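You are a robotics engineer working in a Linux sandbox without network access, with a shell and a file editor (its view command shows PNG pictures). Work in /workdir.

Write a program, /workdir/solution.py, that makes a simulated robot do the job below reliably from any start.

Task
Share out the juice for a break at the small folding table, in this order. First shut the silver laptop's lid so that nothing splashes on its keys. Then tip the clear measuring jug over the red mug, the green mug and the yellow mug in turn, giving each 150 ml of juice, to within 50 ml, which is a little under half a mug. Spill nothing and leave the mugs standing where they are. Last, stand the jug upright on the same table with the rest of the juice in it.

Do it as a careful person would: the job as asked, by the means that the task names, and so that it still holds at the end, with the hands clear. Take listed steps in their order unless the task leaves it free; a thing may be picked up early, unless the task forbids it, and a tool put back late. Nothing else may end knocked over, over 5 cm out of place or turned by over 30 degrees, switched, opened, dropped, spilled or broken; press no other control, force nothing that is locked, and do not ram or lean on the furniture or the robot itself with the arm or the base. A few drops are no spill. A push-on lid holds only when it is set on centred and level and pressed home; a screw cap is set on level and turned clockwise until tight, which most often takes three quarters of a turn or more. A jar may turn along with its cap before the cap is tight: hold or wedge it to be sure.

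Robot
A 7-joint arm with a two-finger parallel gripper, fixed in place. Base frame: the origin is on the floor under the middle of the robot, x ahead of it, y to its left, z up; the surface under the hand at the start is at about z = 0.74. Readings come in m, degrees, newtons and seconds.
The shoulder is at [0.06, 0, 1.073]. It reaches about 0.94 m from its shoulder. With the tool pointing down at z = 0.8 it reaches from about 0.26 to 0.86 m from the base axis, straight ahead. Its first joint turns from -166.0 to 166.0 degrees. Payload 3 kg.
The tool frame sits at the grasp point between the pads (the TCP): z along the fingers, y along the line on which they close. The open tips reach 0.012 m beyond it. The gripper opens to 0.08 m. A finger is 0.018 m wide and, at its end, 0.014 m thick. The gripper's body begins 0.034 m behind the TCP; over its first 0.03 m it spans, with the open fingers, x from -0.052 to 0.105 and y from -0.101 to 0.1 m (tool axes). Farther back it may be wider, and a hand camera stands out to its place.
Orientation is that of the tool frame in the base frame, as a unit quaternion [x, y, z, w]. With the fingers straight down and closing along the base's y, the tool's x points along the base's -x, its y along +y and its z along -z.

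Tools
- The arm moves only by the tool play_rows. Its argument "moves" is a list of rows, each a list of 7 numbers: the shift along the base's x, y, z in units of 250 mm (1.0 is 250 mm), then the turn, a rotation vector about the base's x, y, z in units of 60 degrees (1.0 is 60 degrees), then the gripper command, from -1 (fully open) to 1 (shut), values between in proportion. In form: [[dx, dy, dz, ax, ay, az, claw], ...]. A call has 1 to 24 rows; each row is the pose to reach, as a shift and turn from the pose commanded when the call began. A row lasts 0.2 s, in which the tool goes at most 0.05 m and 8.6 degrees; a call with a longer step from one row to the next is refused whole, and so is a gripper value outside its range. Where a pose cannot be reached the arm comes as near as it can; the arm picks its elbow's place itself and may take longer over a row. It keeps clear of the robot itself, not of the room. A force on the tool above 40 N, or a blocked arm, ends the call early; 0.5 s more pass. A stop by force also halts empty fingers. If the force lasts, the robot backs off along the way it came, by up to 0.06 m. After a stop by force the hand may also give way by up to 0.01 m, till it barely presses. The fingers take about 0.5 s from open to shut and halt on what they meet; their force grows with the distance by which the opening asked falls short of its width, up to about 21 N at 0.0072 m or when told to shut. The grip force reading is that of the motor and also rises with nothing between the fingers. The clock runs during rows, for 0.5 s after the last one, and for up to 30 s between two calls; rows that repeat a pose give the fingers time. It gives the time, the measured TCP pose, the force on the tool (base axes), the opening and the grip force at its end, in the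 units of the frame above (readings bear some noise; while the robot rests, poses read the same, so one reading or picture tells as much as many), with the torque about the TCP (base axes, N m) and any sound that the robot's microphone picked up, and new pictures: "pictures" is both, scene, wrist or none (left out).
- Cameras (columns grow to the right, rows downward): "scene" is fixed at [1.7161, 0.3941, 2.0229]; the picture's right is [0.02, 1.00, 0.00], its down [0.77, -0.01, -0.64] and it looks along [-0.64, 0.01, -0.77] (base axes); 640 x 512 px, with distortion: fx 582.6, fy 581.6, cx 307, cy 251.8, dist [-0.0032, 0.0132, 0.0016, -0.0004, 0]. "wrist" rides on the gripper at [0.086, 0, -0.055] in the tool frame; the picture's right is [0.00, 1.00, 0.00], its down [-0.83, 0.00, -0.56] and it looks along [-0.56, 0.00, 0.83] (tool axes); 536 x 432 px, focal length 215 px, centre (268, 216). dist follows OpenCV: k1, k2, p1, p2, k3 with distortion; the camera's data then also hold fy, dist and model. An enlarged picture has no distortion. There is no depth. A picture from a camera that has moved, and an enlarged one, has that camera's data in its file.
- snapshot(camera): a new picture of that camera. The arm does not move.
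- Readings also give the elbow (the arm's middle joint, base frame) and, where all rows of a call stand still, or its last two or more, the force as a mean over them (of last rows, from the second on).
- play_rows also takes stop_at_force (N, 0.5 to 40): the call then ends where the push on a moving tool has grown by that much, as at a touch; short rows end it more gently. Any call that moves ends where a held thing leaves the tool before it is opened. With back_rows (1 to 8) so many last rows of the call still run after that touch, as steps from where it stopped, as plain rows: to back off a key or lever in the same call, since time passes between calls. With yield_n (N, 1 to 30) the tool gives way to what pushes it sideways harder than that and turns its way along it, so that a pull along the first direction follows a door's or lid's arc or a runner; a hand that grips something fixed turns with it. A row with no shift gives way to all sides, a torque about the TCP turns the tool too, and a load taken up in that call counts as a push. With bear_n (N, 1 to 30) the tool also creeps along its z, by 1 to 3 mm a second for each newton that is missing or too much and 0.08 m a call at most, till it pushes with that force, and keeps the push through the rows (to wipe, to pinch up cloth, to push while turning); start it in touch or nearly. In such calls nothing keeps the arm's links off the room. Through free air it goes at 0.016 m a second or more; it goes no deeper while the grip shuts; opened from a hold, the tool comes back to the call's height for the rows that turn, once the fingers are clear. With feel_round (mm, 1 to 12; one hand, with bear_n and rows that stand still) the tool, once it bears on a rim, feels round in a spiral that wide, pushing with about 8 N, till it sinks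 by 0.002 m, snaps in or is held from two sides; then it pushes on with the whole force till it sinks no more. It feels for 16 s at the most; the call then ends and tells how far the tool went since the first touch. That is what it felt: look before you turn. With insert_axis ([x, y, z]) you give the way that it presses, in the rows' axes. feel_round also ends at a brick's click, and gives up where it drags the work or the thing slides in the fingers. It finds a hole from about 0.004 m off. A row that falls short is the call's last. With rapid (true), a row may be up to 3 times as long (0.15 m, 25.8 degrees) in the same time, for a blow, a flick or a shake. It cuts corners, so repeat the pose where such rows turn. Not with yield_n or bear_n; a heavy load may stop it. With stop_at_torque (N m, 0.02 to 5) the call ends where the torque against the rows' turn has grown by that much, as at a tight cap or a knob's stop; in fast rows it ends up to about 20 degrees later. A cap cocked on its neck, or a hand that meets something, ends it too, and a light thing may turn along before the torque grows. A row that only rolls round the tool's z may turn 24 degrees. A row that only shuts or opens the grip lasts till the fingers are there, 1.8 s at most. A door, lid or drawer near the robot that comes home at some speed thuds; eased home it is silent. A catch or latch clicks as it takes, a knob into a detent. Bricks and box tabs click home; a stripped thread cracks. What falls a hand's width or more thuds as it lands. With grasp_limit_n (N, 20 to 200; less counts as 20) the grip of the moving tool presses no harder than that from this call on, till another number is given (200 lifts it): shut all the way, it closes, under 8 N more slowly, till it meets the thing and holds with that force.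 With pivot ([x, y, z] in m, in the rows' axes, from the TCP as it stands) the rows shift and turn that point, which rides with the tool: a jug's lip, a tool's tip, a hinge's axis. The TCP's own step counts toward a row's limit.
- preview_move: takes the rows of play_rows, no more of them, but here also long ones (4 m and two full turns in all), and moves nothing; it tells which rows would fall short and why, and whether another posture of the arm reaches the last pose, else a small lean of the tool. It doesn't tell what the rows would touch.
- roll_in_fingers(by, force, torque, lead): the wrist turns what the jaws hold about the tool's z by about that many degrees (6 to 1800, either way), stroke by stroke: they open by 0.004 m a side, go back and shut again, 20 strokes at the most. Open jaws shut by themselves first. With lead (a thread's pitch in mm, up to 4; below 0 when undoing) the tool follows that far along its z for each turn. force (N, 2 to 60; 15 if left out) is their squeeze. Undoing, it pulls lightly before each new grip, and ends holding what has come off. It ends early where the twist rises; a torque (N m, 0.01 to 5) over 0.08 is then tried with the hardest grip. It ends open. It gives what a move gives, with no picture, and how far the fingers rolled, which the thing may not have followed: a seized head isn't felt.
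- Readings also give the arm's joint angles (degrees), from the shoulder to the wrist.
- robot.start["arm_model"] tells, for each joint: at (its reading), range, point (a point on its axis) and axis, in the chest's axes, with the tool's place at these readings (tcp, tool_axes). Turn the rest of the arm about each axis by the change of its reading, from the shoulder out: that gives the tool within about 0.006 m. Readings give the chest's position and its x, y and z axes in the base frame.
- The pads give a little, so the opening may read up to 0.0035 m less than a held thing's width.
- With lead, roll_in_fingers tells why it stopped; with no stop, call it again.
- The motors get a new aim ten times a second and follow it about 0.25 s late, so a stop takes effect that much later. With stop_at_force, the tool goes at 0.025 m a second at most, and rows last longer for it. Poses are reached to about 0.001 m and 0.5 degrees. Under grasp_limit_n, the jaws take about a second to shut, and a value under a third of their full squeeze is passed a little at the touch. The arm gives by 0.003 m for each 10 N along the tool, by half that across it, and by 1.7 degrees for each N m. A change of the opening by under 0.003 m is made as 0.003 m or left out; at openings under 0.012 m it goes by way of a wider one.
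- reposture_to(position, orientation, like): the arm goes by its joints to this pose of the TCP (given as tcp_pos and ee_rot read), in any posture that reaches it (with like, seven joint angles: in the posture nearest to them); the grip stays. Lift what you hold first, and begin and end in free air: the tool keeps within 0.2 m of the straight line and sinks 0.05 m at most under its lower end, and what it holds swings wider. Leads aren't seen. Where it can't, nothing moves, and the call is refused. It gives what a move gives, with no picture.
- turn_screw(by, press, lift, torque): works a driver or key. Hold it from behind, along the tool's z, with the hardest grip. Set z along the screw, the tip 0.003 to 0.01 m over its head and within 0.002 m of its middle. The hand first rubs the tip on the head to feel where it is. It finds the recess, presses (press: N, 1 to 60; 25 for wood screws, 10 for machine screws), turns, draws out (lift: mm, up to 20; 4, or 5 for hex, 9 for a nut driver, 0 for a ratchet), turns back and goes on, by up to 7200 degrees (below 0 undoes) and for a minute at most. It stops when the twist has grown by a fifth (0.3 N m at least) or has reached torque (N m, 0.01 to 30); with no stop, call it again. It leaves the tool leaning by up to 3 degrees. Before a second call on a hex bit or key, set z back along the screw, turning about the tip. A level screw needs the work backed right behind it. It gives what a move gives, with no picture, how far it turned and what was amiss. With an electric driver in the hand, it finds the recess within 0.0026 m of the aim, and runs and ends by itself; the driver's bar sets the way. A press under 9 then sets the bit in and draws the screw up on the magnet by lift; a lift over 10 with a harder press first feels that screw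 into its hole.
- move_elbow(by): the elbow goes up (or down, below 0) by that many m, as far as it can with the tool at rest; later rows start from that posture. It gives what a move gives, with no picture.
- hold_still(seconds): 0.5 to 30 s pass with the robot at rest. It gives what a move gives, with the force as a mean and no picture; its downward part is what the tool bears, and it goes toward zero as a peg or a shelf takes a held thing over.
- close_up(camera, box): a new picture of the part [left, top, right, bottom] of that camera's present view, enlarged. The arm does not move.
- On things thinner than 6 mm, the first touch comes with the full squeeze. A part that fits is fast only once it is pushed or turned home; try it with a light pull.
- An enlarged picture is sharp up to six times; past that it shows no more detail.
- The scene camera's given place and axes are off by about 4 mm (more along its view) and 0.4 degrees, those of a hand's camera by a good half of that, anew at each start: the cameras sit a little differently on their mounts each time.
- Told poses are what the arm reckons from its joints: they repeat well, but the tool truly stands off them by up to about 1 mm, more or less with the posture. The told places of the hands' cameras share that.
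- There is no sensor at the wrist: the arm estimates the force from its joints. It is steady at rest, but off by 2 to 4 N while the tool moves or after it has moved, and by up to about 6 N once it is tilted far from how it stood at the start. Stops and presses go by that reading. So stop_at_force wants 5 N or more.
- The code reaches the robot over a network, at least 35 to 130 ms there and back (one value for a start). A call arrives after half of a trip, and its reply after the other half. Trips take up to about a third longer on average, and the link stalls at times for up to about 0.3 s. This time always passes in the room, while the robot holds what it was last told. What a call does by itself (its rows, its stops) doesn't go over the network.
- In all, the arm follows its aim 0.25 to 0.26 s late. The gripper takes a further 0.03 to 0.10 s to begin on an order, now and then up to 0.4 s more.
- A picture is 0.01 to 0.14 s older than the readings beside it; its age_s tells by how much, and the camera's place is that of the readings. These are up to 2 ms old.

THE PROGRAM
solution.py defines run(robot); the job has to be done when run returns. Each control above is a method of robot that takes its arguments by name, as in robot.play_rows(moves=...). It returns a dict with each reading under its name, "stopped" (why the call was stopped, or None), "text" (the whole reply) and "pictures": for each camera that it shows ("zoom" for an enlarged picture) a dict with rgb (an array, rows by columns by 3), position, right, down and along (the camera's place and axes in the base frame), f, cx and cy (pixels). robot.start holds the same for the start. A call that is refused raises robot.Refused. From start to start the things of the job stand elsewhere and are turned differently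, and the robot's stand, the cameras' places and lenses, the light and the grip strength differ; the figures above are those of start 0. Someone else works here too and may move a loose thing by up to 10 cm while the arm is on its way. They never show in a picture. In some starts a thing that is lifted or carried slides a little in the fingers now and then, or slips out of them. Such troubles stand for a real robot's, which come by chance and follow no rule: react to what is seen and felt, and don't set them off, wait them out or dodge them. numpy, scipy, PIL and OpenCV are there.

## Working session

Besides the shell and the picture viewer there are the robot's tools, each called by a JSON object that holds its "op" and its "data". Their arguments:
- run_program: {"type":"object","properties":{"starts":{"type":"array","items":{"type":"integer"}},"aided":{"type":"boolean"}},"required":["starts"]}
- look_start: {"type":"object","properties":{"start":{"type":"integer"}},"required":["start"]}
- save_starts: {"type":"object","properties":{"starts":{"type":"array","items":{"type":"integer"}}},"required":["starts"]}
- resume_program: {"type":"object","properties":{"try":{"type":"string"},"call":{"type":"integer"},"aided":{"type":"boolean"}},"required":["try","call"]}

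Start 0 reads:
clock: 0.0
tcp_pos: [0.2955, 0.3845, 1.1445]
ee_rot: [0.001, 1.0, -0.001, 0.0]
wrist_force: [0.0, 0.0, 0.0]
wrist_torque: [0.0, 0.0, 0.0]
grip_width: 0.0799
grasp_force: 0.1
joint angles: [57.1, -19.3, 1.3, 128.3, 0.4, 71.1, 58.2]
elbow: [0.0441, -0.0209, 1.3979]
chest position: [0.0001, -0.0001, 1.0729]
chest axes: [[1.0, 0.0, 0.0], [0.0, 1.0, 0.0], [0.0, 0.0, 1.0]]
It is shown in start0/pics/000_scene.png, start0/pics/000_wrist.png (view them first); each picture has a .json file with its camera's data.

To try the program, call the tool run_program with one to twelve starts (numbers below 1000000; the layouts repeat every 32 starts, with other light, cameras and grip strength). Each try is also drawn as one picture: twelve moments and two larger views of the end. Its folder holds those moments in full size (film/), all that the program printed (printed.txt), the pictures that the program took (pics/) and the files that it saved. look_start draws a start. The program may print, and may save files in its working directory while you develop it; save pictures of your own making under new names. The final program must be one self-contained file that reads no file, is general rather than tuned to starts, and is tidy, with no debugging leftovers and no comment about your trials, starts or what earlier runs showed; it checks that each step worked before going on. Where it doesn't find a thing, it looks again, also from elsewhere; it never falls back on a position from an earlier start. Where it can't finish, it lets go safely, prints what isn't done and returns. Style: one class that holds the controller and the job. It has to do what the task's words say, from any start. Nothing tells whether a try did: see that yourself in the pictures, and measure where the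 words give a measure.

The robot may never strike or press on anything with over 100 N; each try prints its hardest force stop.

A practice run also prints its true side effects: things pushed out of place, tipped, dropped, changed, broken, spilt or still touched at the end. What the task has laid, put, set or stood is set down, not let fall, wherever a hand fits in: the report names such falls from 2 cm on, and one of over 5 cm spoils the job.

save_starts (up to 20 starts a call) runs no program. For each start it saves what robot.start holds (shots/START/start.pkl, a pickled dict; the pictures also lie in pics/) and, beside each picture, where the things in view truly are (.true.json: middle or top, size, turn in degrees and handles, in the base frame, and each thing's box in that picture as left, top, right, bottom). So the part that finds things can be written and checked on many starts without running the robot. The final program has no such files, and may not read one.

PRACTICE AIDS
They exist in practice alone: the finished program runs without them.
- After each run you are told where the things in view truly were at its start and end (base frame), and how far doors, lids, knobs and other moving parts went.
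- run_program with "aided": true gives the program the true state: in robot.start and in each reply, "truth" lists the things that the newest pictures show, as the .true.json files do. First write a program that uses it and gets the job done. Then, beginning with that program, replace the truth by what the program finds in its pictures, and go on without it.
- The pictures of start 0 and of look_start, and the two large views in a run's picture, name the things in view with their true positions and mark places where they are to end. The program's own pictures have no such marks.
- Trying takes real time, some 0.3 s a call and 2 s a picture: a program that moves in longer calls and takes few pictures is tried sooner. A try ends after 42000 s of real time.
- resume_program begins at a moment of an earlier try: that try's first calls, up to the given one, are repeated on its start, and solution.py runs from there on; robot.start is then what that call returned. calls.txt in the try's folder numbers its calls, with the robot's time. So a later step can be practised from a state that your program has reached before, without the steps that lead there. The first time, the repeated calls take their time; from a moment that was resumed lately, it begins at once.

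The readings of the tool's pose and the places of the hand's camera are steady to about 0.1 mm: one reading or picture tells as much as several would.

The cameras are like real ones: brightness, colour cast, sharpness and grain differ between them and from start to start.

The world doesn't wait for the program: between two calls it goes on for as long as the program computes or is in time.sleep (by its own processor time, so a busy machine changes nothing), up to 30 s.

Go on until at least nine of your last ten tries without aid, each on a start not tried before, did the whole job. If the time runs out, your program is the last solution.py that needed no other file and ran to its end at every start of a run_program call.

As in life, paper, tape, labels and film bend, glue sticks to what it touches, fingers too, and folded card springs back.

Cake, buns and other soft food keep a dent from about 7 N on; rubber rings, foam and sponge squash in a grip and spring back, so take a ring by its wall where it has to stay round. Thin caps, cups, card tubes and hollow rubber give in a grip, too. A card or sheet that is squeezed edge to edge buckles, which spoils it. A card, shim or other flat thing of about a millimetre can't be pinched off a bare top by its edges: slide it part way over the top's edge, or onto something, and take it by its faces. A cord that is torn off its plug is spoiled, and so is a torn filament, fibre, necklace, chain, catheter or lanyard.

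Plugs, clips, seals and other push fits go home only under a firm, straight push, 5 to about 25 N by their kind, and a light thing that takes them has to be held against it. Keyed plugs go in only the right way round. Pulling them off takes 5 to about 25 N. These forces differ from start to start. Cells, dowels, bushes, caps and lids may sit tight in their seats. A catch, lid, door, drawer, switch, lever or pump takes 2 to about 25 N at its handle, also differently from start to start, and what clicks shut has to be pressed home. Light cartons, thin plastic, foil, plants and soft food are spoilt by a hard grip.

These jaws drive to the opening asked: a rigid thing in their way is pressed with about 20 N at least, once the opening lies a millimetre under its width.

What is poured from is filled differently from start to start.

```bash
cd /workdir; ls -laR . | head -50; cat start0/pics/*.json; nproc; free -g; python3 -c "import numpy, scipy, cv2, PIL, sys; print(sys.version, numpy.__version__, scipy.__version__, cv2.__version__, PIL.__version__)"; pip list 2>/dev/null
```

```text
.:
total 16
drwxr-xr-x  4 agent agent 4096 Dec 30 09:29 .
drwxr-xr-x 22 root  root  4096 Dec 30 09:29 ..
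drwxr-xr-x  2 agent agent 4096 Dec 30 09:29 pics
drwxr-xr-x  3 agent agent 4096 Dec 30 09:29 start0

./pics:
total 8
drwxr-xr-x 2 agent agent 4096 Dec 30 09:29 .
drwxr-xr-x 4 agent agent 4096 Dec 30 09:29 ..

./start0:
total 12
drwxr-xr-x 3 agent agent 4096 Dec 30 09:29 .
drwxr-xr-x 4 agent agent 4096 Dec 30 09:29 ..
drwxr-xr-x 2 agent agent 4096 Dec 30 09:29 pics

./start0/pics:
total 880
drwxr-xr-x 2 agent agent   4096 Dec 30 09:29 .
drwxr-xr-x 3 agent agent   4096 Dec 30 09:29 ..
-rw-r--r-- 1 agent agent    275 Jan  1  1970 000_scene.json
-rw-r--r-- 1 agent agent 526737 Jan  1  1970 000_scene.png
-rw-r--r-- 1 agent agent    196 Jan  1  1970 000_wrist.json
-rw-r--r-- 1 agent agent 354579 Jan  1  1970 000_wrist.png
{"position": [1.7161, 0.3941, 2.0229], "right": [0.0181, 0.9998, 0.0], "down": [0.7712, -0.014, -0.6365], "along": [-0.6364, 0.0115, -0.7713], "f": 582.6, "cx": 307.0, "cy": 251.8, "fy": 581.6, "dist": [-0.0032, 0.0132, 0.0016, -0.0004, 0], "model": "radial", "age_s": 0.039}{"position": [0.2104, 0.3849, 1.199], "right": [0.0019, 1.0, -0.0013], "down": [0.8261, -0.0009, 0.5636], "along": [0.5636, -0.0021, -0.8261], "f": 214.9, "cx": 268.0, "cy": 216.0, "age_s": 0.048}2
               total        used        free      shared  buff/cache   available
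Mem:               3           0           3           0           0           3
Swap:              0           0           0
3.13.15 (main, Aug  5 2026, 12:25:43) [GCC 15.3.0] 2.3.5 1.16.1 4.12.0 12.3.0
```

View /workdir/start0/pics/000_scene.png

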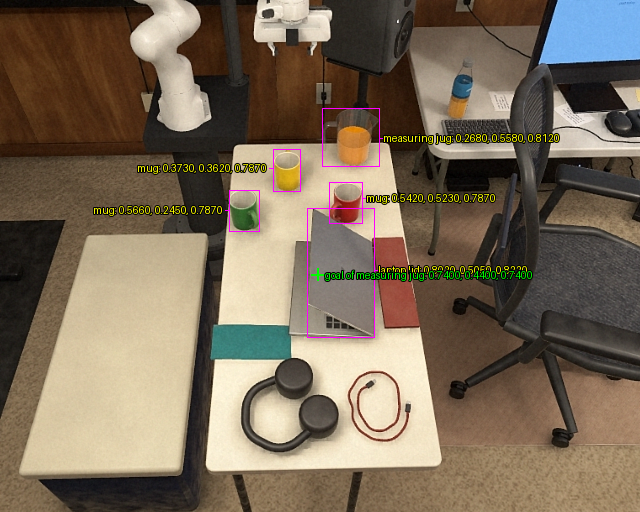

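View /workdir/start0/pics/000_wrist.png

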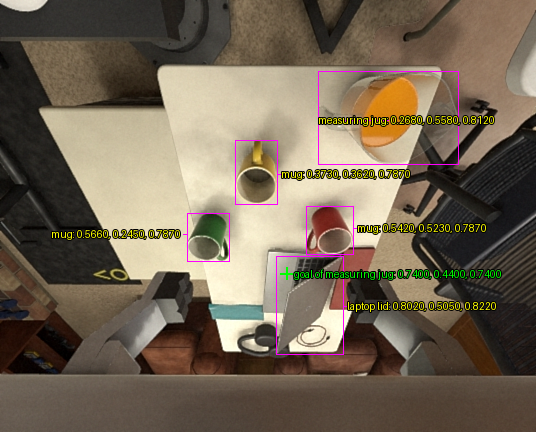

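{"op": "save_starts", "data": {"starts": [0,1,2,3,4,5,6,7,8,9,10,11,12,13,14,15,16,17,18,19]}}

```text
shots/0: start.pkl, pics/000_scene.true.json, pics/000_wrist.true.json
shots/1: start.pkl, pics/000_scene.true.json, pics/000_wrist.true.json
shots/2: start.pkl, pics/000_scene.true.json, pics/000_wrist.true.json
shots/3: start.pkl, pics/000_scene.true.json, pics/000_wrist.true.json
shots/4: start.pkl, pics/000_scene.true.json, pics/000_wrist.true.json
shots/5: start.pkl, pics/000_scene.true.json, pics/000_wrist.true.json
shots/6: start.pkl, pics/000_scene.true.json, pics/000_wrist.true.json
shots/7: start.pkl, pics/000_scene.true.json, pics/000_wrist.true.json
shots/8: start.pkl, pics/000_scene.true.json, pics/000_wrist.true.json
shots/9: start.pkl, pics/000_scene.true.json, pics/000_wrist.true.json
shots/10: start.pkl, pics/000_scene.true.json, pics/000_wrist.true.json
shots/11: start.pkl, pics/000_scene.true.json, pics/000_wrist.true.json
shots/12: start.pkl, pics/000_scene.true.json, pics/000_wrist.true.json
shots/13: start.pkl, pics/000_scene.true.json, pics/000_wrist.true.json
shots/14: start.pkl, pics/000_scene.true.json, pics/000_wrist.true.json
shots/15: start.pkl, pics/000_scene.true.json, pics/000_wrist.true.json
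shots/16: start.pkl, pics/000_scene.true.json, pics/000_wrist.true.json
shots/17: start.pkl, pics/000_scene.true.json, pics/000_wrist.true.json
shots/18: start.pkl, pics/000_scene.true.json, pics/000_wrist.true.json
shots/19: start.pkl, pics/000_scene.true.json, pics/000_wrist.true.json
```

```bash
cd /workdir; ls shots shots/0 shots/0/pics; cat shots/0/pics/*.true.json; python3 -c "
import pickle
d=pickle.load(open('shots/0/start.pkl','rb'))
for k,v in d.items():
    if k=='pictures':
        for c,p in v.items(): print(c,{a:(b if a!='rgb' else b.shape) for a,b in p.items()})
    else: print(k,':',v)
"
```

```text
shots:
0
1
10
11
12
13
14
15
16
17
18
19
2
3
4
5
6
7
8
9

shots/0:
pics
start.pkl

shots/0/pics:
000_scene.json
000_scene.png
000_scene.true.json
000_wrist.json
000_wrist.png
000_wrist.true.json
{"time_s": 0.0, "things": [{"name": "laptop lid", "centre": [0.802, 0.505, 0.822], "handles": [[0.796, 0.422, 0.886]], "moves": "turns", "axis": [-1.0, 0.07, 0.0], "pivot": [0.808, 0.588, 0.753], "now": 37.5, "shut_open": [0.0, 125.0], "box": [307, 208, 374, 337]}, {"name": "measuring jug", "centre": [0.268, 0.558, 0.812], "size": [0.173, 0.12, 0.145], "yaw": -89.0, "tilt": 0, "foot_top_z": [0.74, 0.885], "handles": [[0.27, 0.478, 0.82]], "box": [322, 108, 379, 166]}, {"name": "mug", "centre": [0.542, 0.523, 0.787], "size": [0.116, 0.078, 0.095], "yaw": -43.0, "tilt": 0, "foot_top_z": [0.74, 0.835], "handles": [[0.581, 0.486, 0.795]], "box": [329, 182, 362, 223]}, {"name": "mug", "centre": [0.566, 0.245, 0.787], "size": [0.116, 0.078, 0.095], "yaw": 33.0, "tilt": 0, "foot_top_z": [0.74, 0.835], "handles": [[0.611, 0.274, 0.795]], "box": [229, 190, 259, 231]}, {"name": "mug", "centre": [0.373, 0.362, 0.787], "size": [0.116, 0.078, 0.095], "yaw": 178.0, "tilt": 0, "foot_top_z":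 [0.74, 0.835], "handles": [[0.32, 0.364, 0.795]], "box": [273, 149, 300, 191]}, {"name": "small folding table", "top": [0.74, 0.44, 0.74], "size": [1.02, 0.48], "yaw": -180.0}]}{"time_s": 0.0, "things": [{"name": "laptop lid", "centre": [0.802, 0.505, 0.822], "handles": [[0.796, 0.422, 0.886]], "moves": "turns", "axis": [-1.0, 0.07, 0.0], "pivot": [0.808, 0.588, 0.753], "now": 37.5, "shut_open": [0.0, 125.0], "box": [276, 256, 343, 354]}, {"name": "measuring jug", "centre": [0.268, 0.558, 0.812], "size": [0.173, 0.12, 0.145], "yaw": -89.0, "tilt": 0, "foot_top_z": [0.74, 0.885], "handles": [[0.27, 0.478, 0.82]], "box": [318, 71, 458, 164]}, {"name": "mug", "centre": [0.542, 0.523, 0.787], "size": [0.116, 0.078, 0.095], "yaw": -43.0, "tilt": 0, "foot_top_z": [0.74, 0.835], "handles": [[0.581, 0.486, 0.795]], "box": [306, 206, 353, 254]}, {"name": "mug", "centre": [0.566, 0.245, 0.787], "size": [0.116, 0.078, 0.095], "yaw": 33.0, "tilt": 0, "foot_top_z": [0.74, 0.835], "handles": [[0.611, 0.274, 0.795]], "box": [187, 213, 229, 261]}, {"name": "mug", "centre": [0.373, 0.362, 0.787], "size": [0.116, 0.078, 0.095], "yaw": 178.0, "tilt": 0, "foot_top_z": [0.74, 0.835], "handles": [[0.32, 0.364, 0.795]], "box": [235, 140, 277, 204]}, {"name": "small folding table", "top": [0.74, 0.44, 0.74], "size": [1.02, 0.48], "yaw": -180.0}]}stopped : None
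text : clock: 0.0
tcp_pos: [0.2955, 0.3845, 1.1445]
ee_rot: [0.001, 1.0, -0.001, 0.0]
wrist_force: [0.0, 0.0, 0.0]
wrist_torque: [0.0, 0.0, 0.0]
grip_width: 0.0799
grasp_force: 0.1
joint angles: [57.1, -19.3, 1.3, 128.3, 0.4, 71.1, 58.2]
elbow: [0.0441, -0.0209, 1.3979]
chest position: [0.0001, -0.0001, 1.0729]
chest axes: [[1.0, 0.0, 0.0], [0.0, 1.0, 0.0], [0.0, 0.0, 1.0]]
clock : 0.0
tcp_pos : [0.2955, 0.3845, 1.1445]
ee_rot : [0.001, 1.0, -0.001, 0.0]
wrist_force : [0.0, 0.0, 0.0]
wrist_torque : [0.0, 0.0, 0.0]
grip_width : 0.0799
grasp_force : 0.1
joint angles : [57.1, -19.3, 1.3, 128.3, 0.4, 71.1, 58.2]
elbow : [0.0441, -0.0209, 1.3979]
chest position : [0.0001, -0.0001, 1.0729]
chest axes : [[1.0, 0.0, 0.0], [0.0, 1.0, 0.0], [0.0, 0.0, 1.0]]
scene {'position': array([1.7161, 0.3941, 2.0229]), 'right': array([0.0181, 0.9998, 0.    ]), 'down': array([ 0.7712, -0.014 , -0.6365]), 'along': array([-0.6364,  0.0115, -0.7713]), 'f': 582.6, 'cx': 307.0, 'cy': 251.8, 'fy': 581.6, 'dist': array([-0.0032,  0.0132,  0.0016, -0.0004,  0.    ]), 'model': 'radial', 'age_s': 0.039, 'rgb': (512, 640, 3)}
wrist {'position': array([0.2104, 0.3849, 1.199 ]), 'right': array([ 0.0019,  1.    , -0.0013]), 'down': array([ 0.8261, -0.0009,  0.5636]), 'along': array([ 0.5636, -0.0021, -0.8261]), 'f': 214.9, 'cx': 268.0, 'cy': 216.0, 'age_s': 0.048, 'rgb': (432, 536, 3)}
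arm_model : {'at': [57.07, -19.33, 1.29, 128.31, 0.45, 71.11, 58.23], 'range': [[-164.0, 164.0], [-99.0, 99.0], [-164.0, 164.0], [6.0, 174.0], [-164.0, 164.0], [-33.0, 179.0], [-209.0, 119.0]], 'point': [[0.06, 0.0, 0.0], [0.06, 0.0, 0.0], [0.0031, -0.0878, 0.2982], [0.0439, -0.0215, 0.3255], [0.2492, 0.31, 0.2786], [0.2492, 0.31, 0.2786], [0.2956, 0.3846, 0.1715]], 'axis': [[0.0, 0.0, 1.0], [-0.8393, 0.5437, 0.0], [-0.18, -0.2779, 0.9436], [-0.8506, 0.5258, -0.0074], [0.4992, 0.8031, -0.3252], [-0.8493, 0.5279, 0.0], [-0.0008, -0.0013, -1.0]], 'slides': [False, False, False, False, False, False, False], 'tcp': [0.2955, 0.3845, 0.0715], 'tool_axes': [[-1.0, 0.0017, 0.0008], [0.0017, 1.0, -0.0013], [-0.0008, -0.0013, -1.0]]}
```

{"op": "save_starts", "data": {"starts": [20,21,22,23,24,25,26,27,28,29,30,31]}}

```text
shots/20: start.pkl, pics/000_scene.true.json, pics/000_wrist.true.json
shots/21: start.pkl, pics/000_scene.true.json, pics/000_wrist.true.json
shots/22: start.pkl, pics/000_scene.true.json, pics/000_wrist.true.json
shots/23: start.pkl, pics/000_scene.true.json, pics/000_wrist.true.json
shots/24: start.pkl, pics/000_scene.true.json, pics/000_wrist.true.json
shots/25: start.pkl, pics/000_scene.true.json, pics/000_wrist.true.json
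shots/26: start.pkl, pics/000_scene.true.json, pics/000_wrist.true.json
shots/27: start.pkl, pics/000_scene.true.json, pics/000_wrist.true.json
shots/28: start.pkl, pics/000_scene.true.json, pics/000_wrist.true.json
shots/29: start.pkl, pics/000_scene.true.json, pics/000_wrist.true.json
shots/30: start.pkl, pics/000_scene.true.json, pics/000_wrist.true.json
shots/31: start.pkl, pics/000_scene.true.json, pics/000_wrist.true.json
```

```bash
cd /workdir; cat > tools_sheet.py <<'E'
import sys, numpy as np, cv2, pickle, json
def sheet(ims, cols, path, scale=1):
    h=max(i.shape[0] for i in ims); w=max(i.shape[1] for i in ims)
    rows=(len(ims)+cols-1)//cols
    S=np.zeros((rows*h,cols*w,3),np.uint8)
    for k,i in enumerate(ims):
        S[k//cols*h:k//cols*h+i.shape[0],k%cols*w:k%cols*w+i.shape[1]]=i
    if scale!=1: S=cv2.resize(S,None,fx=scale,fy=scale,interpolation=cv2.INTER_AREA if scale<1 else cv2.INTER_CUBIC)
    cv2.imwrite(path,S)
E
mkdir -p v; python3 -c "
from tools_sheet import *
for g in range(0,18,9):
  ims=[]
  for s in range(g,g+9):
    i=cv2.imread(f'shots/{s}/pics/000_scene.png'); cv2.putText(i,str(s),(10,30),0,1,(0,255,255),2); ims.append(i)
  sheet(ims,3,f'v/sc{g}.png')
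"
```

```text
(no output)
```

View /workdir/v/sc0.png

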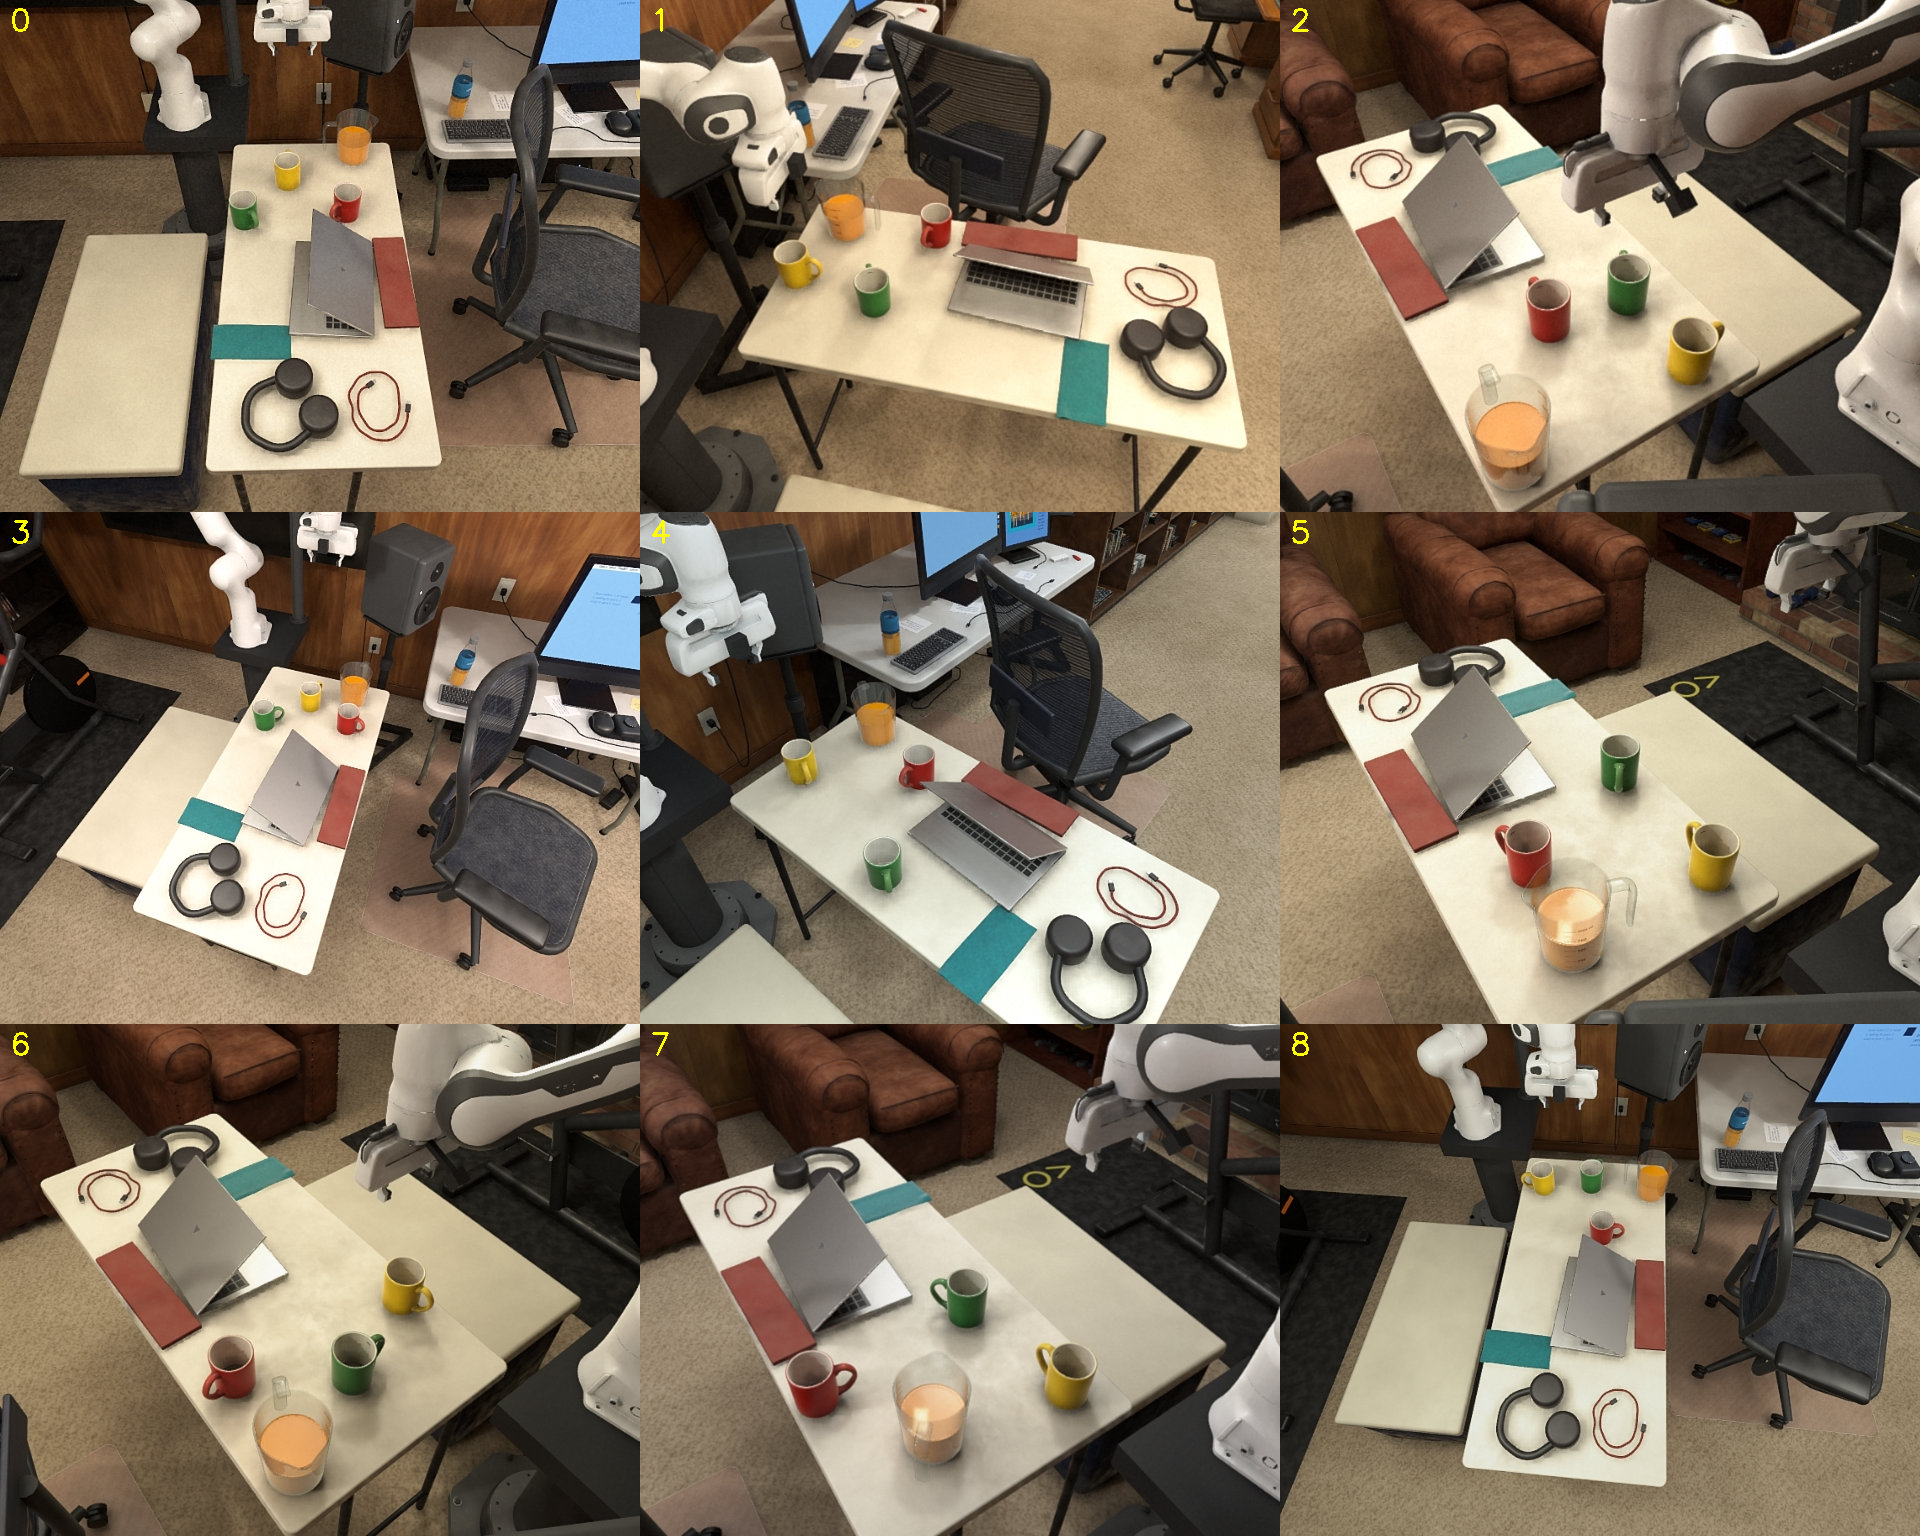

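```bash
cd /workdir; python3 -c "
import json,pickle,numpy as np
for s in range(32):
    T=json.load(open(f'shots/{s}/pics/000_scene.true.json'))['things']
    d=pickle.load(open(f'shots/{s}/start.pkl','rb'))
    o=f'{s:2d} '
    for t in T:
        if t['name']=='laptop lid': o+=f\"L piv{t['pivot']} ax{t['axis'][:2]} h{t['handles'][0]} {t['now']} \"
        elif t['name']=='measuring jug': o+=f\"J{t['centre'][:2]} {t['yaw']} {t['size']} \"
        elif t['name']=='mug': o+=f\"M{t['centre'][:2]} {t['yaw']:.0f} \"
        else: o+=f\"T{t.get('top')} {t.get('size')} {t.get('yaw')}\"
    print(o, [t['size'] for t in T if t['name']=='mug'][0])
    print('    ',d['tcp_pos'],d['chest position'],np.round(d['pictures']['scene']['position'],2),d['pictures']['scene']['f'],d['pictures']['wrist']['f'])
"
```

```text
 0 L piv[0.808, 0.588, 0.753] ax[-1.0, 0.07] h[0.796, 0.422, 0.886] 37.5 J[0.268, 0.558] -89.0 [0.173, 0.12, 0.145] M[0.542, 0.523] -43 M[0.566, 0.245] 33 M[0.373, 0.362] 178 T[0.74, 0.44, 0.74] [1.02, 0.48] -180.0 [0.116, 0.078, 0.095]
     [0.2955, 0.3845, 1.1445] [0.0001, -0.0001, 1.0729] [1.72 0.39 2.02] 582.6 214.9
 1 L piv[0.858, 0.538, 0.753] ax[-1.0, 0.07] h[0.846, 0.372, 0.886] 37.5 J[0.383, 0.551] -7.0 [0.173, 0.12, 0.145] M[0.607, 0.548] -106 M[0.51, 0.333] 115 M[0.323, 0.36] -4 T[0.79, 0.39, 0.74] [1.02, 0.48] -180.0 [0.116, 0.078, 0.095]
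     [0.3567, 0.3291, 1.0662] [-0.0001, -0.0, 1.0731] [ 0.84 -0.43  1.76] 539.7 214.9
 2 L piv[0.808, 0.538, 0.753] ax[-1.0, 0.07] h[0.796, 0.372, 0.886] 37.5 J[0.287, 0.592] -4.0 [0.173, 0.12, 0.145] M[0.49, 0.416] -2 M[0.466, 0.25] -26 M[0.265, 0.238] -85 T[0.74, 0.39, 0.74] [1.02, 0.48] -180.0 [0.116, 0.078, 0.095]
     [0.3253, 0.3599, 1.1158] [-0.0001, -0.0001, 1.0729] [-0.17  0.74  1.62] 600.9 214.9
 3 L piv[0.808, 0.587, 0.753] ax[-1.0, 0.07] h[0.796, 0.422, 0.886] 37.5 J[0.286, 0.566] 166.0 [0.173, 0.12, 0.145] M[0.461, 0.594] 66 M[0.525, 0.294] 115 M[0.369, 0.417] 163 T[0.74, 0.44, 0.74] [1.02, 0.48] 180.0TNone [0.2, 0.26, 0.31] 150.0 [0.116, 0.078, 0.095]
     [0.0893, 0.3689, 1.1651] [0.0001, -0.0001, 1.073] [1.37 0.72 1.79] 365.3 214.9
 4 L piv[0.808, 0.587, 0.753] ax[-1.0, 0.07] h[0.796, 0.422, 0.886] 37.5 J[0.317, 0.606] 158.0 [0.173, 0.12, 0.145] M[0.543, 0.524] -89 M[0.693, 0.256] -37 M[0.305, 0.354] -23 T[0.74, 0.44, 0.74] [1.02, 0.48] 180.0 [0.116, 0.078, 0.095]
     [0.3515, 0.2409, 1.173] [0.0, 0.0001, 1.073] [ 1.22 -0.17  1.76] 533.7 214.9
 5 L piv[0.858, 0.537, 0.753] ax[-1.0, 0.07] h[0.846, 0.372, 0.886] 37.5 J[0.355, 0.481] -110.0 [0.173, 0.12, 0.145] M[0.543, 0.488] 22 M[0.63, 0.219] 144 M[0.367, 0.215] -4 T[0.79, 0.39, 0.74] [1.02, 0.48] 180.0 [0.116, 0.078, 0.095]
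     [0.5262, -0.1018, 1.1204] [0.0001, -0.0, 1.073] [-0.12  0.77  1.6 ] 607.5 214.9
 6 L piv[0.808, 0.537, 0.753] ax[-1.0, 0.07] h[0.796, 0.372, 0.886] 37.5 J[0.304, 0.57] -22.0 [0.173, 0.12, 0.145] M[0.481, 0.584] 108 M[0.363, 0.373] -87 M[0.426, 0.19] -175 T[0.74, 0.39, 0.74] [1.02, 0.48] 180.0 [0.116, 0.078, 0.095]
     [0.4387, 0.2367, 1.0834] [-0.0, -0.0, 1.073] [-0.06  0.81  1.69] 592.0 214.9
 7 L piv[0.808, 0.537, 0.753] ax[-1.0, 0.07] h[0.796, 0.372, 0.886] 37.5 J[0.332, 0.479] 139.0 [0.173, 0.12, 0.145] M[0.51, 0.586] -108 M[0.556, 0.277] 40 M[0.307, 0.224] 9 T[0.74, 0.39, 0.74] [1.02, 0.48] 180.0 [0.116, 0.078, 0.095]
     [0.3987, 0.0975, 1.1436] [0.0002, -0.0, 1.0731] [-0.11  0.74  1.63] 584.9 214.9
 8 L piv[0.808, 0.637, 0.753] ax[-1.0, 0.07] h[0.796, 0.472, 0.886] 37.5 J[0.334, 0.68] -94.0 [0.173, 0.12, 0.145] M[0.549, 0.551] 81 M[0.31, 0.489] 158 M[0.355, 0.294] -76 T[0.74, 0.49, 0.74] [1.02, 0.48] 180.0 [0.116, 0.078, 0.095]
     [0.3199, 0.3939, 1.0801] [-0.0001, -0.0, 1.073] [1.33 0.56 1.87] 405.7 214.9
 9 L piv[0.808, 0.537, 0.753] ax[-1.0, 0.07] h[0.796, 0.372, 0.886] 37.5 J[0.328, 0.465] -12.0 [0.173, 0.12, 0.145] M[0.533, 0.605] 30 M[0.536, 0.286] 108 M[0.351, 0.231] -175 T[0.74, 0.39, 0.74] [1.02, 0.48] 180.0 [0.116, 0.078, 0.095]
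     [0.3241, 0.3436, 1.1038] [-0.0, -0.0, 1.0731] [0.04 0.88 1.71] 534.2 214.9
10 L piv[0.808, 0.488, 0.753] ax[-1.0, 0.07] h[0.796, 0.322, 0.886] 37.5 J[0.345, 0.496] -71.0 [0.173, 0.12, 0.145] M[0.553, 0.387] 151 M[0.623, 0.135] -106 M[0.244, 0.339] -2 TNone [0.2, 0.26, 0.31] 150.0 [0.116, 0.078, 0.095]
     [0.1415, 0.5243, 1.1431] [-0.0001, 0.0001, 1.0731] [1.64 0.28 1.54] 454.0 214.9
11 L piv[0.808, 0.488, 0.753] ax[-1.0, 0.07] h[0.796, 0.322, 0.886] 37.5 J[0.256, 0.517] -79.0 [0.173, 0.12, 0.145] M[0.545, 0.446] -109 M[0.544, 0.293] -118 M[0.316, 0.309] 7 T[0.74, 0.34, 0.74] [1.02, 0.48] -180.0 [0.116, 0.078, 0.095]
     [0.2807, 0.322, 1.1513] [0.0, -0.0, 1.073] [1.31 0.66 1.83] 397.8 214.9
12 L piv[0.808, 0.538, 0.753] ax[-1.0, 0.07] h[0.796, 0.372, 0.886] 37.5 J[0.34, 0.585] -16.0 [0.173, 0.12, 0.145] M[0.566, 0.544] -79 M[0.532, 0.389] -9 M[0.337, 0.182] 35 T[0.74, 0.39, 0.74] [1.02, 0.48] -180.0TNone [0.2, 0.26, 0.31] 150.0 [0.116, 0.078, 0.095]
     [0.1115, 0.4392, 1.1307] [-0.0, -0.0, 1.0731] [0.05 0.85 1.74] 645.4 214.9
13 L piv[0.808, 0.538, 0.753] ax[-1.0, 0.07] h[0.796, 0.372, 0.886] 37.5 J[0.343, 0.566] -167.0 [0.173, 0.12, 0.145] M[0.525, 0.43] -173 M[0.541, 0.233] 42 M[0.354, 0.209] 32 T[0.74, 0.39, 0.74] [1.02, 0.48] -180.0 [0.116, 0.078, 0.095]
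     [0.385, 0.1798, 1.0881] [-0.0002, -0.0001, 1.073] [ 1.65 -0.07  1.97] 705.1 214.9
14 L piv[0.808, 0.588, 0.753] ax[-1.0, 0.07] h[0.796, 0.422, 0.886] 37.5 J[0.328, 0.542] -71.0 [0.173, 0.12, 0.145] M[0.528, 0.569] -97 M[0.57, 0.364] -91 M[0.397, 0.352] 112 T[0.74, 0.44, 0.74] [1.02, 0.48] -180.0TNone [0.2, 0.26, 0.31] 150.0 [0.116, 0.078, 0.095]
     [0.0776, 0.4721, 1.1232] [-0.0, 0.0003, 1.073] [-0.32  0.97  1.92] 705.1 214.9
15 L piv[0.758, 0.638, 0.753] ax[-1.0, 0.07] h[0.746, 0.472, 0.886] 37.5 J[0.257, 0.555] 78.0 [0.173, 0.12, 0.145] M[0.443, 0.555] -47 M[0.506, 0.352] -44 M[0.217, 0.377] -75 T[0.69, 0.49, 0.74] [1.02, 0.48] -180.0 [0.116, 0.078, 0.095]
     [0.4098, 0.2599, 1.0792] [0.0001, -0.0, 1.0727] [-0.14  0.88  1.64] 572.5 214.9
16 L piv[0.808, 0.488, 0.753] ax[-1.0, 0.07] h[0.796, 0.322, 0.886] 37.5 J[0.292, 0.404] -170.0 [0.173, 0.12, 0.145] M[0.543, 0.505] 105 M[0.515, 0.261] 110 M[0.335, 0.185] 29 T[0.74, 0.34, 0.74] [1.02, 0.48] -180.0 [0.116, 0.078, 0.095]
     [0.4704, 0.1178, 1.1706] [-0.0001, 0.0001, 1.0731] [-0.2   0.54  1.65] 635.7 214.9
17 L piv[0.808, 0.588, 0.753] ax[-1.0, 0.07] h[0.796, 0.422, 0.886] 37.5 J[0.324, 0.626] 81.0 [0.173, 0.12, 0.145] M[0.457, 0.636] -94 M[0.653, 0.279] -144 M[0.48, 0.283] -35 T[0.74, 0.44, 0.74] [1.02, 0.48] -180.0 [0.116, 0.078, 0.095]
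     [0.4329, 0.1822, 1.0893] [-0.0, -0.0, 1.073] [ 1.16 -0.21  1.75] 558.7 214.9
18 L piv[0.808, 0.537, 0.753] ax[-1.0, 0.07] h[0.796, 0.372, 0.886] 37.5 J[0.324, 0.51] -154.0 [0.173, 0.12, 0.145] M[0.503, 0.48] -77 M[0.494, 0.27] -168 M[0.323, 0.241] 22 T[0.74, 0.39, 0.74] [1.02, 0.48] 180.0 [0.116, 0.078, 0.095]
     [0.3915, 0.2108, 1.0992] [-0.0001, -0.0002, 1.0731] [-0.05  0.66  1.74] 614.7 214.9
19 L piv[0.808, 0.538, 0.753] ax[-1.0, 0.07] h[0.796, 0.372, 0.886] 37.5 J[0.453, 0.562] -26.0 [0.173, 0.12, 0.145] M[0.314, 0.385] -170 M[0.596, 0.195] 6 M[0.477, 0.313] 160 T[0.74, 0.39, 0.74] [1.02, 0.48] -180.0TNone [0.2, 0.26, 0.31] 150.0 [0.116, 0.078, 0.095]
     [0.1543, 0.51, 1.1645] [-0.0, -0.0001, 1.073] [1.38 0.79 1.72] 385.4 214.9
20 L piv[0.808, 0.587, 0.753] ax[-1.0, 0.07] h[0.796, 0.422, 0.886] 37.5 J[0.353, 0.557] 48.0 [0.173, 0.12, 0.145] M[0.538, 0.661] -6 M[0.459, 0.279] 87 M[0.323, 0.337] 86 T[0.74, 0.44, 0.74] [1.02, 0.48] 180.0 [0.116, 0.078, 0.095]
     [0.5281, 0.0384, 1.0727] [-0.0001, 0.0, 1.073] [0.06 0.58 1.86] 599.7 214.9
21 L piv[0.808, 0.587, 0.753] ax[-1.0, 0.07] h[0.796, 0.422, 0.886] 37.5 J[0.298, 0.469] 57.0 [0.173, 0.12, 0.145] M[0.467, 0.647] 158 M[0.567, 0.349] 180 M[0.389, 0.307] 178 T[0.74, 0.44, 0.74] [1.02, 0.48] 180.0 [0.116, 0.078, 0.095]
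     [0.3358, 0.3221, 1.1731] [0.0001, 0.0001, 1.0731] [-0.13  0.72  1.69] 668.6 214.9
22 L piv[0.808, 0.588, 0.753] ax[-1.0, 0.07] h[0.796, 0.422, 0.886] 37.5 J[0.329, 0.498] 173.0 [0.173, 0.12, 0.145] M[0.509, 0.497] -142 M[0.456, 0.346] -110 M[0.275, 0.301] -142 T[0.74, 0.44, 0.74] [1.02, 0.48] -180.0TNone [0.2, 0.26, 0.31] 150.0 [0.116, 0.078, 0.095]
     [0.1291, 0.3563, 1.0941] [0.0001, 0.0, 1.0732] [1.58 0.29 1.64] 494.3 214.9
23 L piv[0.808, 0.587, 0.753] ax[-1.0, 0.07] h[0.796, 0.422, 0.886] 37.5 J[0.513, 0.48] -178.0 [0.173, 0.12, 0.145] M[0.49, 0.637] -137 M[0.352, 0.232] -80 M[0.335, 0.378] -90 T[0.74, 0.44, 0.74] [1.02, 0.48] 180.0 [0.116, 0.078, 0.095]
     [0.4375, 0.1216, 1.1573] [-0.0001, -0.0001, 1.0732] [-0.02  0.53  1.79] 574.1 214.9
24 L piv[0.808, 0.588, 0.753] ax[-1.0, 0.07] h[0.796, 0.422, 0.886] 37.5 J[0.287, 0.508] 159.0 [0.173, 0.12, 0.145] M[0.521, 0.57] 61 M[0.473, 0.268] -134 M[0.319, 0.259] 82 T[0.74, 0.44, 0.74] [1.02, 0.48] -180.0 [0.116, 0.078, 0.095]
     [0.4013, 0.086, 1.1252] [-0.0001, 0.0001, 1.073] [0.36 1.   1.87] 483.7 214.9
25 L piv[0.808, 0.537, 0.753] ax[-1.0, 0.07] h[0.796, 0.372, 0.886] 37.5 J[0.312, 0.42] 6.0 [0.173, 0.12, 0.145] M[0.531, 0.515] 84 M[0.48, 0.281] 180 M[0.312, 0.208] 144 T[0.74, 0.39, 0.74] [1.02, 0.48] 180.0 [0.116, 0.078, 0.095]
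     [0.5562, 0.0586, 1.0989] [-0.0001, 0.0002, 1.0729] [0.15 0.75 1.88] 540.4 214.9
26 L piv[0.588, -0.807, 0.753] ax[0.07, 1.0] h[0.422, -0.796, 0.886] 37.5 J[0.601, -0.283] 99.0 [0.173, 0.12, 0.145] M[0.65, -0.489] 53 M[0.244, -0.599] 148 M[0.383, -0.344] 162 TNone [0.2, 0.26, 0.31] 60.0 [0.116, 0.078, 0.095]
     [0.4522, -0.0658, 1.1083] [-0.0001, -0.0, 1.073] [ 0.49 -1.63  1.55] 462.9 214.9
27 L piv[0.808, 0.637, 0.753] ax[-1.0, 0.07] h[0.796, 0.472, 0.886] 37.5 J[0.283, 0.601] 90.0 [0.173, 0.12, 0.145] M[0.483, 0.598] -11 M[0.518, 0.446] -125 M[0.25, 0.378] -44 T[0.74, 0.49, 0.74] [1.02, 0.48] 180.0 [0.116, 0.078, 0.095]
     [0.3771, 0.0159, 1.146] [0.0001, -0.0, 1.073] [-0.17  0.46  1.75] 626.4 214.9
28 L piv[0.808, 0.588, 0.753] ax[-1.0, 0.07] h[0.796, 0.422, 0.886] 37.5 J[0.3, 0.514] 4.0 [0.173, 0.12, 0.145] M[0.543, 0.635] 175 M[0.513, 0.229] -106 M[0.292, 0.311] 74 T[0.74, 0.44, 0.74] [1.02, 0.48] -180.0 [0.116, 0.078, 0.095]
     [0.5307, -0.0342, 1.0843] [-0.0, 0.0, 1.0731] [-0.28  0.66  1.54] 685.2 214.9
29 L piv[0.858, 0.538, 0.753] ax[-1.0, 0.07] h[0.846, 0.372, 0.886] 37.5 J[0.335, 0.575] 6.0 [0.173, 0.12, 0.145] M[0.512, 0.588] -116 M[0.734, 0.193] 146 M[0.308, 0.327] 172 T[0.79, 0.39, 0.74] [1.02, 0.48] -180.0 [0.116, 0.078, 0.095]
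     [0.3335, 0.1722, 1.136] [-0.0001, -0.0, 1.073] [-0.2   0.77  1.5 ] 648.3 214.9
30 L piv[0.808, 0.537, 0.753] ax[-1.0, 0.07] h[0.796, 0.372, 0.886] 37.5 J[0.293, 0.496] -54.0 [0.173, 0.12, 0.145] M[0.479, 0.512] -50 M[0.498, 0.355] -156 M[0.36, 0.21] 138 T[0.74, 0.39, 0.74] [1.02, 0.48] 180.0TNone None NoneTNone [0.2, 0.26, 0.31] 150.0 [0.116, 0.078, 0.095]
     [0.1045, 0.4523, 1.1047] [-0.0001, 0.0, 1.073] [ 1.22 -0.05  1.87] 561.6 214.9
31 L piv[0.808, 0.588, 0.753] ax[-1.0, 0.07] h[0.796, 0.422, 0.886] 37.5 J[0.294, 0.599] -9.0 [0.173, 0.12, 0.145] M[0.507, 0.667] 4 M[0.484, 0.279] -20 M[0.306, 0.235] 52 T[0.74, 0.44, 0.74] [1.02, 0.48] -180.0 [0.116, 0.078, 0.095]
     [0.4881, 0.0859, 1.1463] [0.0001, -0.0, 1.0729] [0.22 0.98 1.82] 505.5 214.9
```

```bash
cd /workdir; python3 -c "
from tools_sheet import *
def mk(L,cam,path,cols=3,scale=1):
  ims=[]
  for s in L:
    i=cv2.imread(f'shots/{s}/pics/000_{cam}.png'); cv2.putText(i,str(s),(10,30),0,1,(0,255,255),2); ims.append(i)
  sheet(ims,cols,path,scale)
mk([10,12,14,19,22,26,30,23,29],'scene','v/a.png')
mk([0,1,2,3,5,10,14,26,30],'wrist','v/b.png')
"; cat shots/26/pics/000_scene.true.json; echo; cat shots/30/pics/000_scene.true.json
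```

```text
{"time_s": 0.0, "things": [{"name": "laptop lid", "centre": [0.505, -0.801, 0.822], "handles": [[0.422, -0.796, 0.886]], "moves": "turns", "axis": [0.07, 1.0, 0.0], "pivot": [0.588, -0.807, 0.753], "now": 37.5, "shut_open": [0.0, 125.0], "box": [294, 179, 376, 314]}, {"name": "measuring jug", "centre": [0.601, -0.283, 0.812], "size": [0.173, 0.12, 0.145], "yaw": 99.0, "tilt": 0, "foot_top_z": [0.74, 0.885], "handles": [[0.589, -0.204, 0.82]], "box": [356, 110, 396, 169]}, {"name": "mug", "centre": [0.65, -0.489, 0.787], "size": [0.116, 0.078, 0.095], "yaw": 53.0, "tilt": 0, "foot_top_z": [0.74, 0.835], "handles": [[0.682, -0.446, 0.795]], "box": [374, 163, 405, 205]}, {"name": "mug", "centre": [0.244, -0.599, 0.787], "size": [0.116, 0.078, 0.095], "yaw": 148.0, "tilt": 0, "foot_top_z": [0.74, 0.835], "handles": [[0.199, -0.571, 0.795]], "box": [229, 179, 266, 223]}, {"name": "mug", "centre": [0.383, -0.344, 0.787], "size": [0.116, 0.078, 0.095], "yaw": 162.0, "tilt": 0, "foot_top_z": [0.74, 0.835], "handles": [[0.332, -0.328, 0.795]], "box": [286, 135, 322, 173]}, {"name": "far studio speaker", "centre": [0.64, 0.13, 1.025], "size": [0.2, 0.26, 0.31], "yaw": 60.0, "tilt": 0, "foot_top_z": [0.87, 1.18], "box": [339, -14, 436, 84]}]}
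{"time_s": 0.0, "things": [{"name": "laptop lid", "centre": [0.802, 0.454, 0.822], "handles": [[0.796, 0.372, 0.886]], "moves": "turns", "axis": [-1.0, 0.07, 0.0], "pivot": [0.808, 0.537, 0.753], "now": 37.5, "shut_open": [0.0, 125.0], "box": [276, 275, 424, 381]}, {"name": "measuring jug", "centre": [0.293, 0.496, 0.812], "size": [0.173, 0.12, 0.145], "yaw": -54.0, "tilt": 0, "foot_top_z": [0.74, 0.885], "handles": [[0.34, 0.431, 0.82]], "box": [200, 151, 248, 227]}, {"name": "mug", "centre": [0.479, 0.512, 0.787], "size": [0.116, 0.078, 0.095], "yaw": -50.0, "tilt": 0, "foot_top_z": [0.74, 0.835], "handles": [[0.513, 0.471, 0.795]], "box": [260, 206, 292, 254]}, {"name": "mug", "centre": [0.498, 0.355, 0.787], "size": [0.116, 0.078, 0.095], "yaw": -156.0, "tilt": 0, "foot_top_z": [0.74, 0.835], "handles": [[0.449, 0.333, 0.795]], "box": [208, 250, 255, 299]}, {"name": "mug", "centre": [0.36, 0.21, 0.787], "size": [0.116, 0.078, 0.095], "yaw": 138.0, "tilt": 0, "foot_top_z": [0.74, 0.835], "handles": [[0.32, 0.246, 0.795]], "box": [124, 248, 166, 302]}, {"name": "small folding table", "top": [0.74, 0.39, 0.74], "size": [1.02, 0.48], "yaw": 180.0}, {"name": "far studio speaker level knob", "centre": [-0.165, 0.449, 1.11], "handles": [[-0.166, 0.447, 1.11]], "moves": "turns", "axis": [0.5, 0.87, 0.0], "pivot": [-0.16, 0.457, 1.11], "now": 60.0, "shut_open": [0.0, 120.0], "box": [86, 26, 92, 32]}, {"name": "far studio speaker", "centre": [-0.13, 0.59, 1.025], "size": [0.2, 0.26, 0.31], "yaw": 150.0, "tilt": 0, "foot_top_z": [0.87, 1.18], "box": [90, -17, 208, 114]}]}
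```

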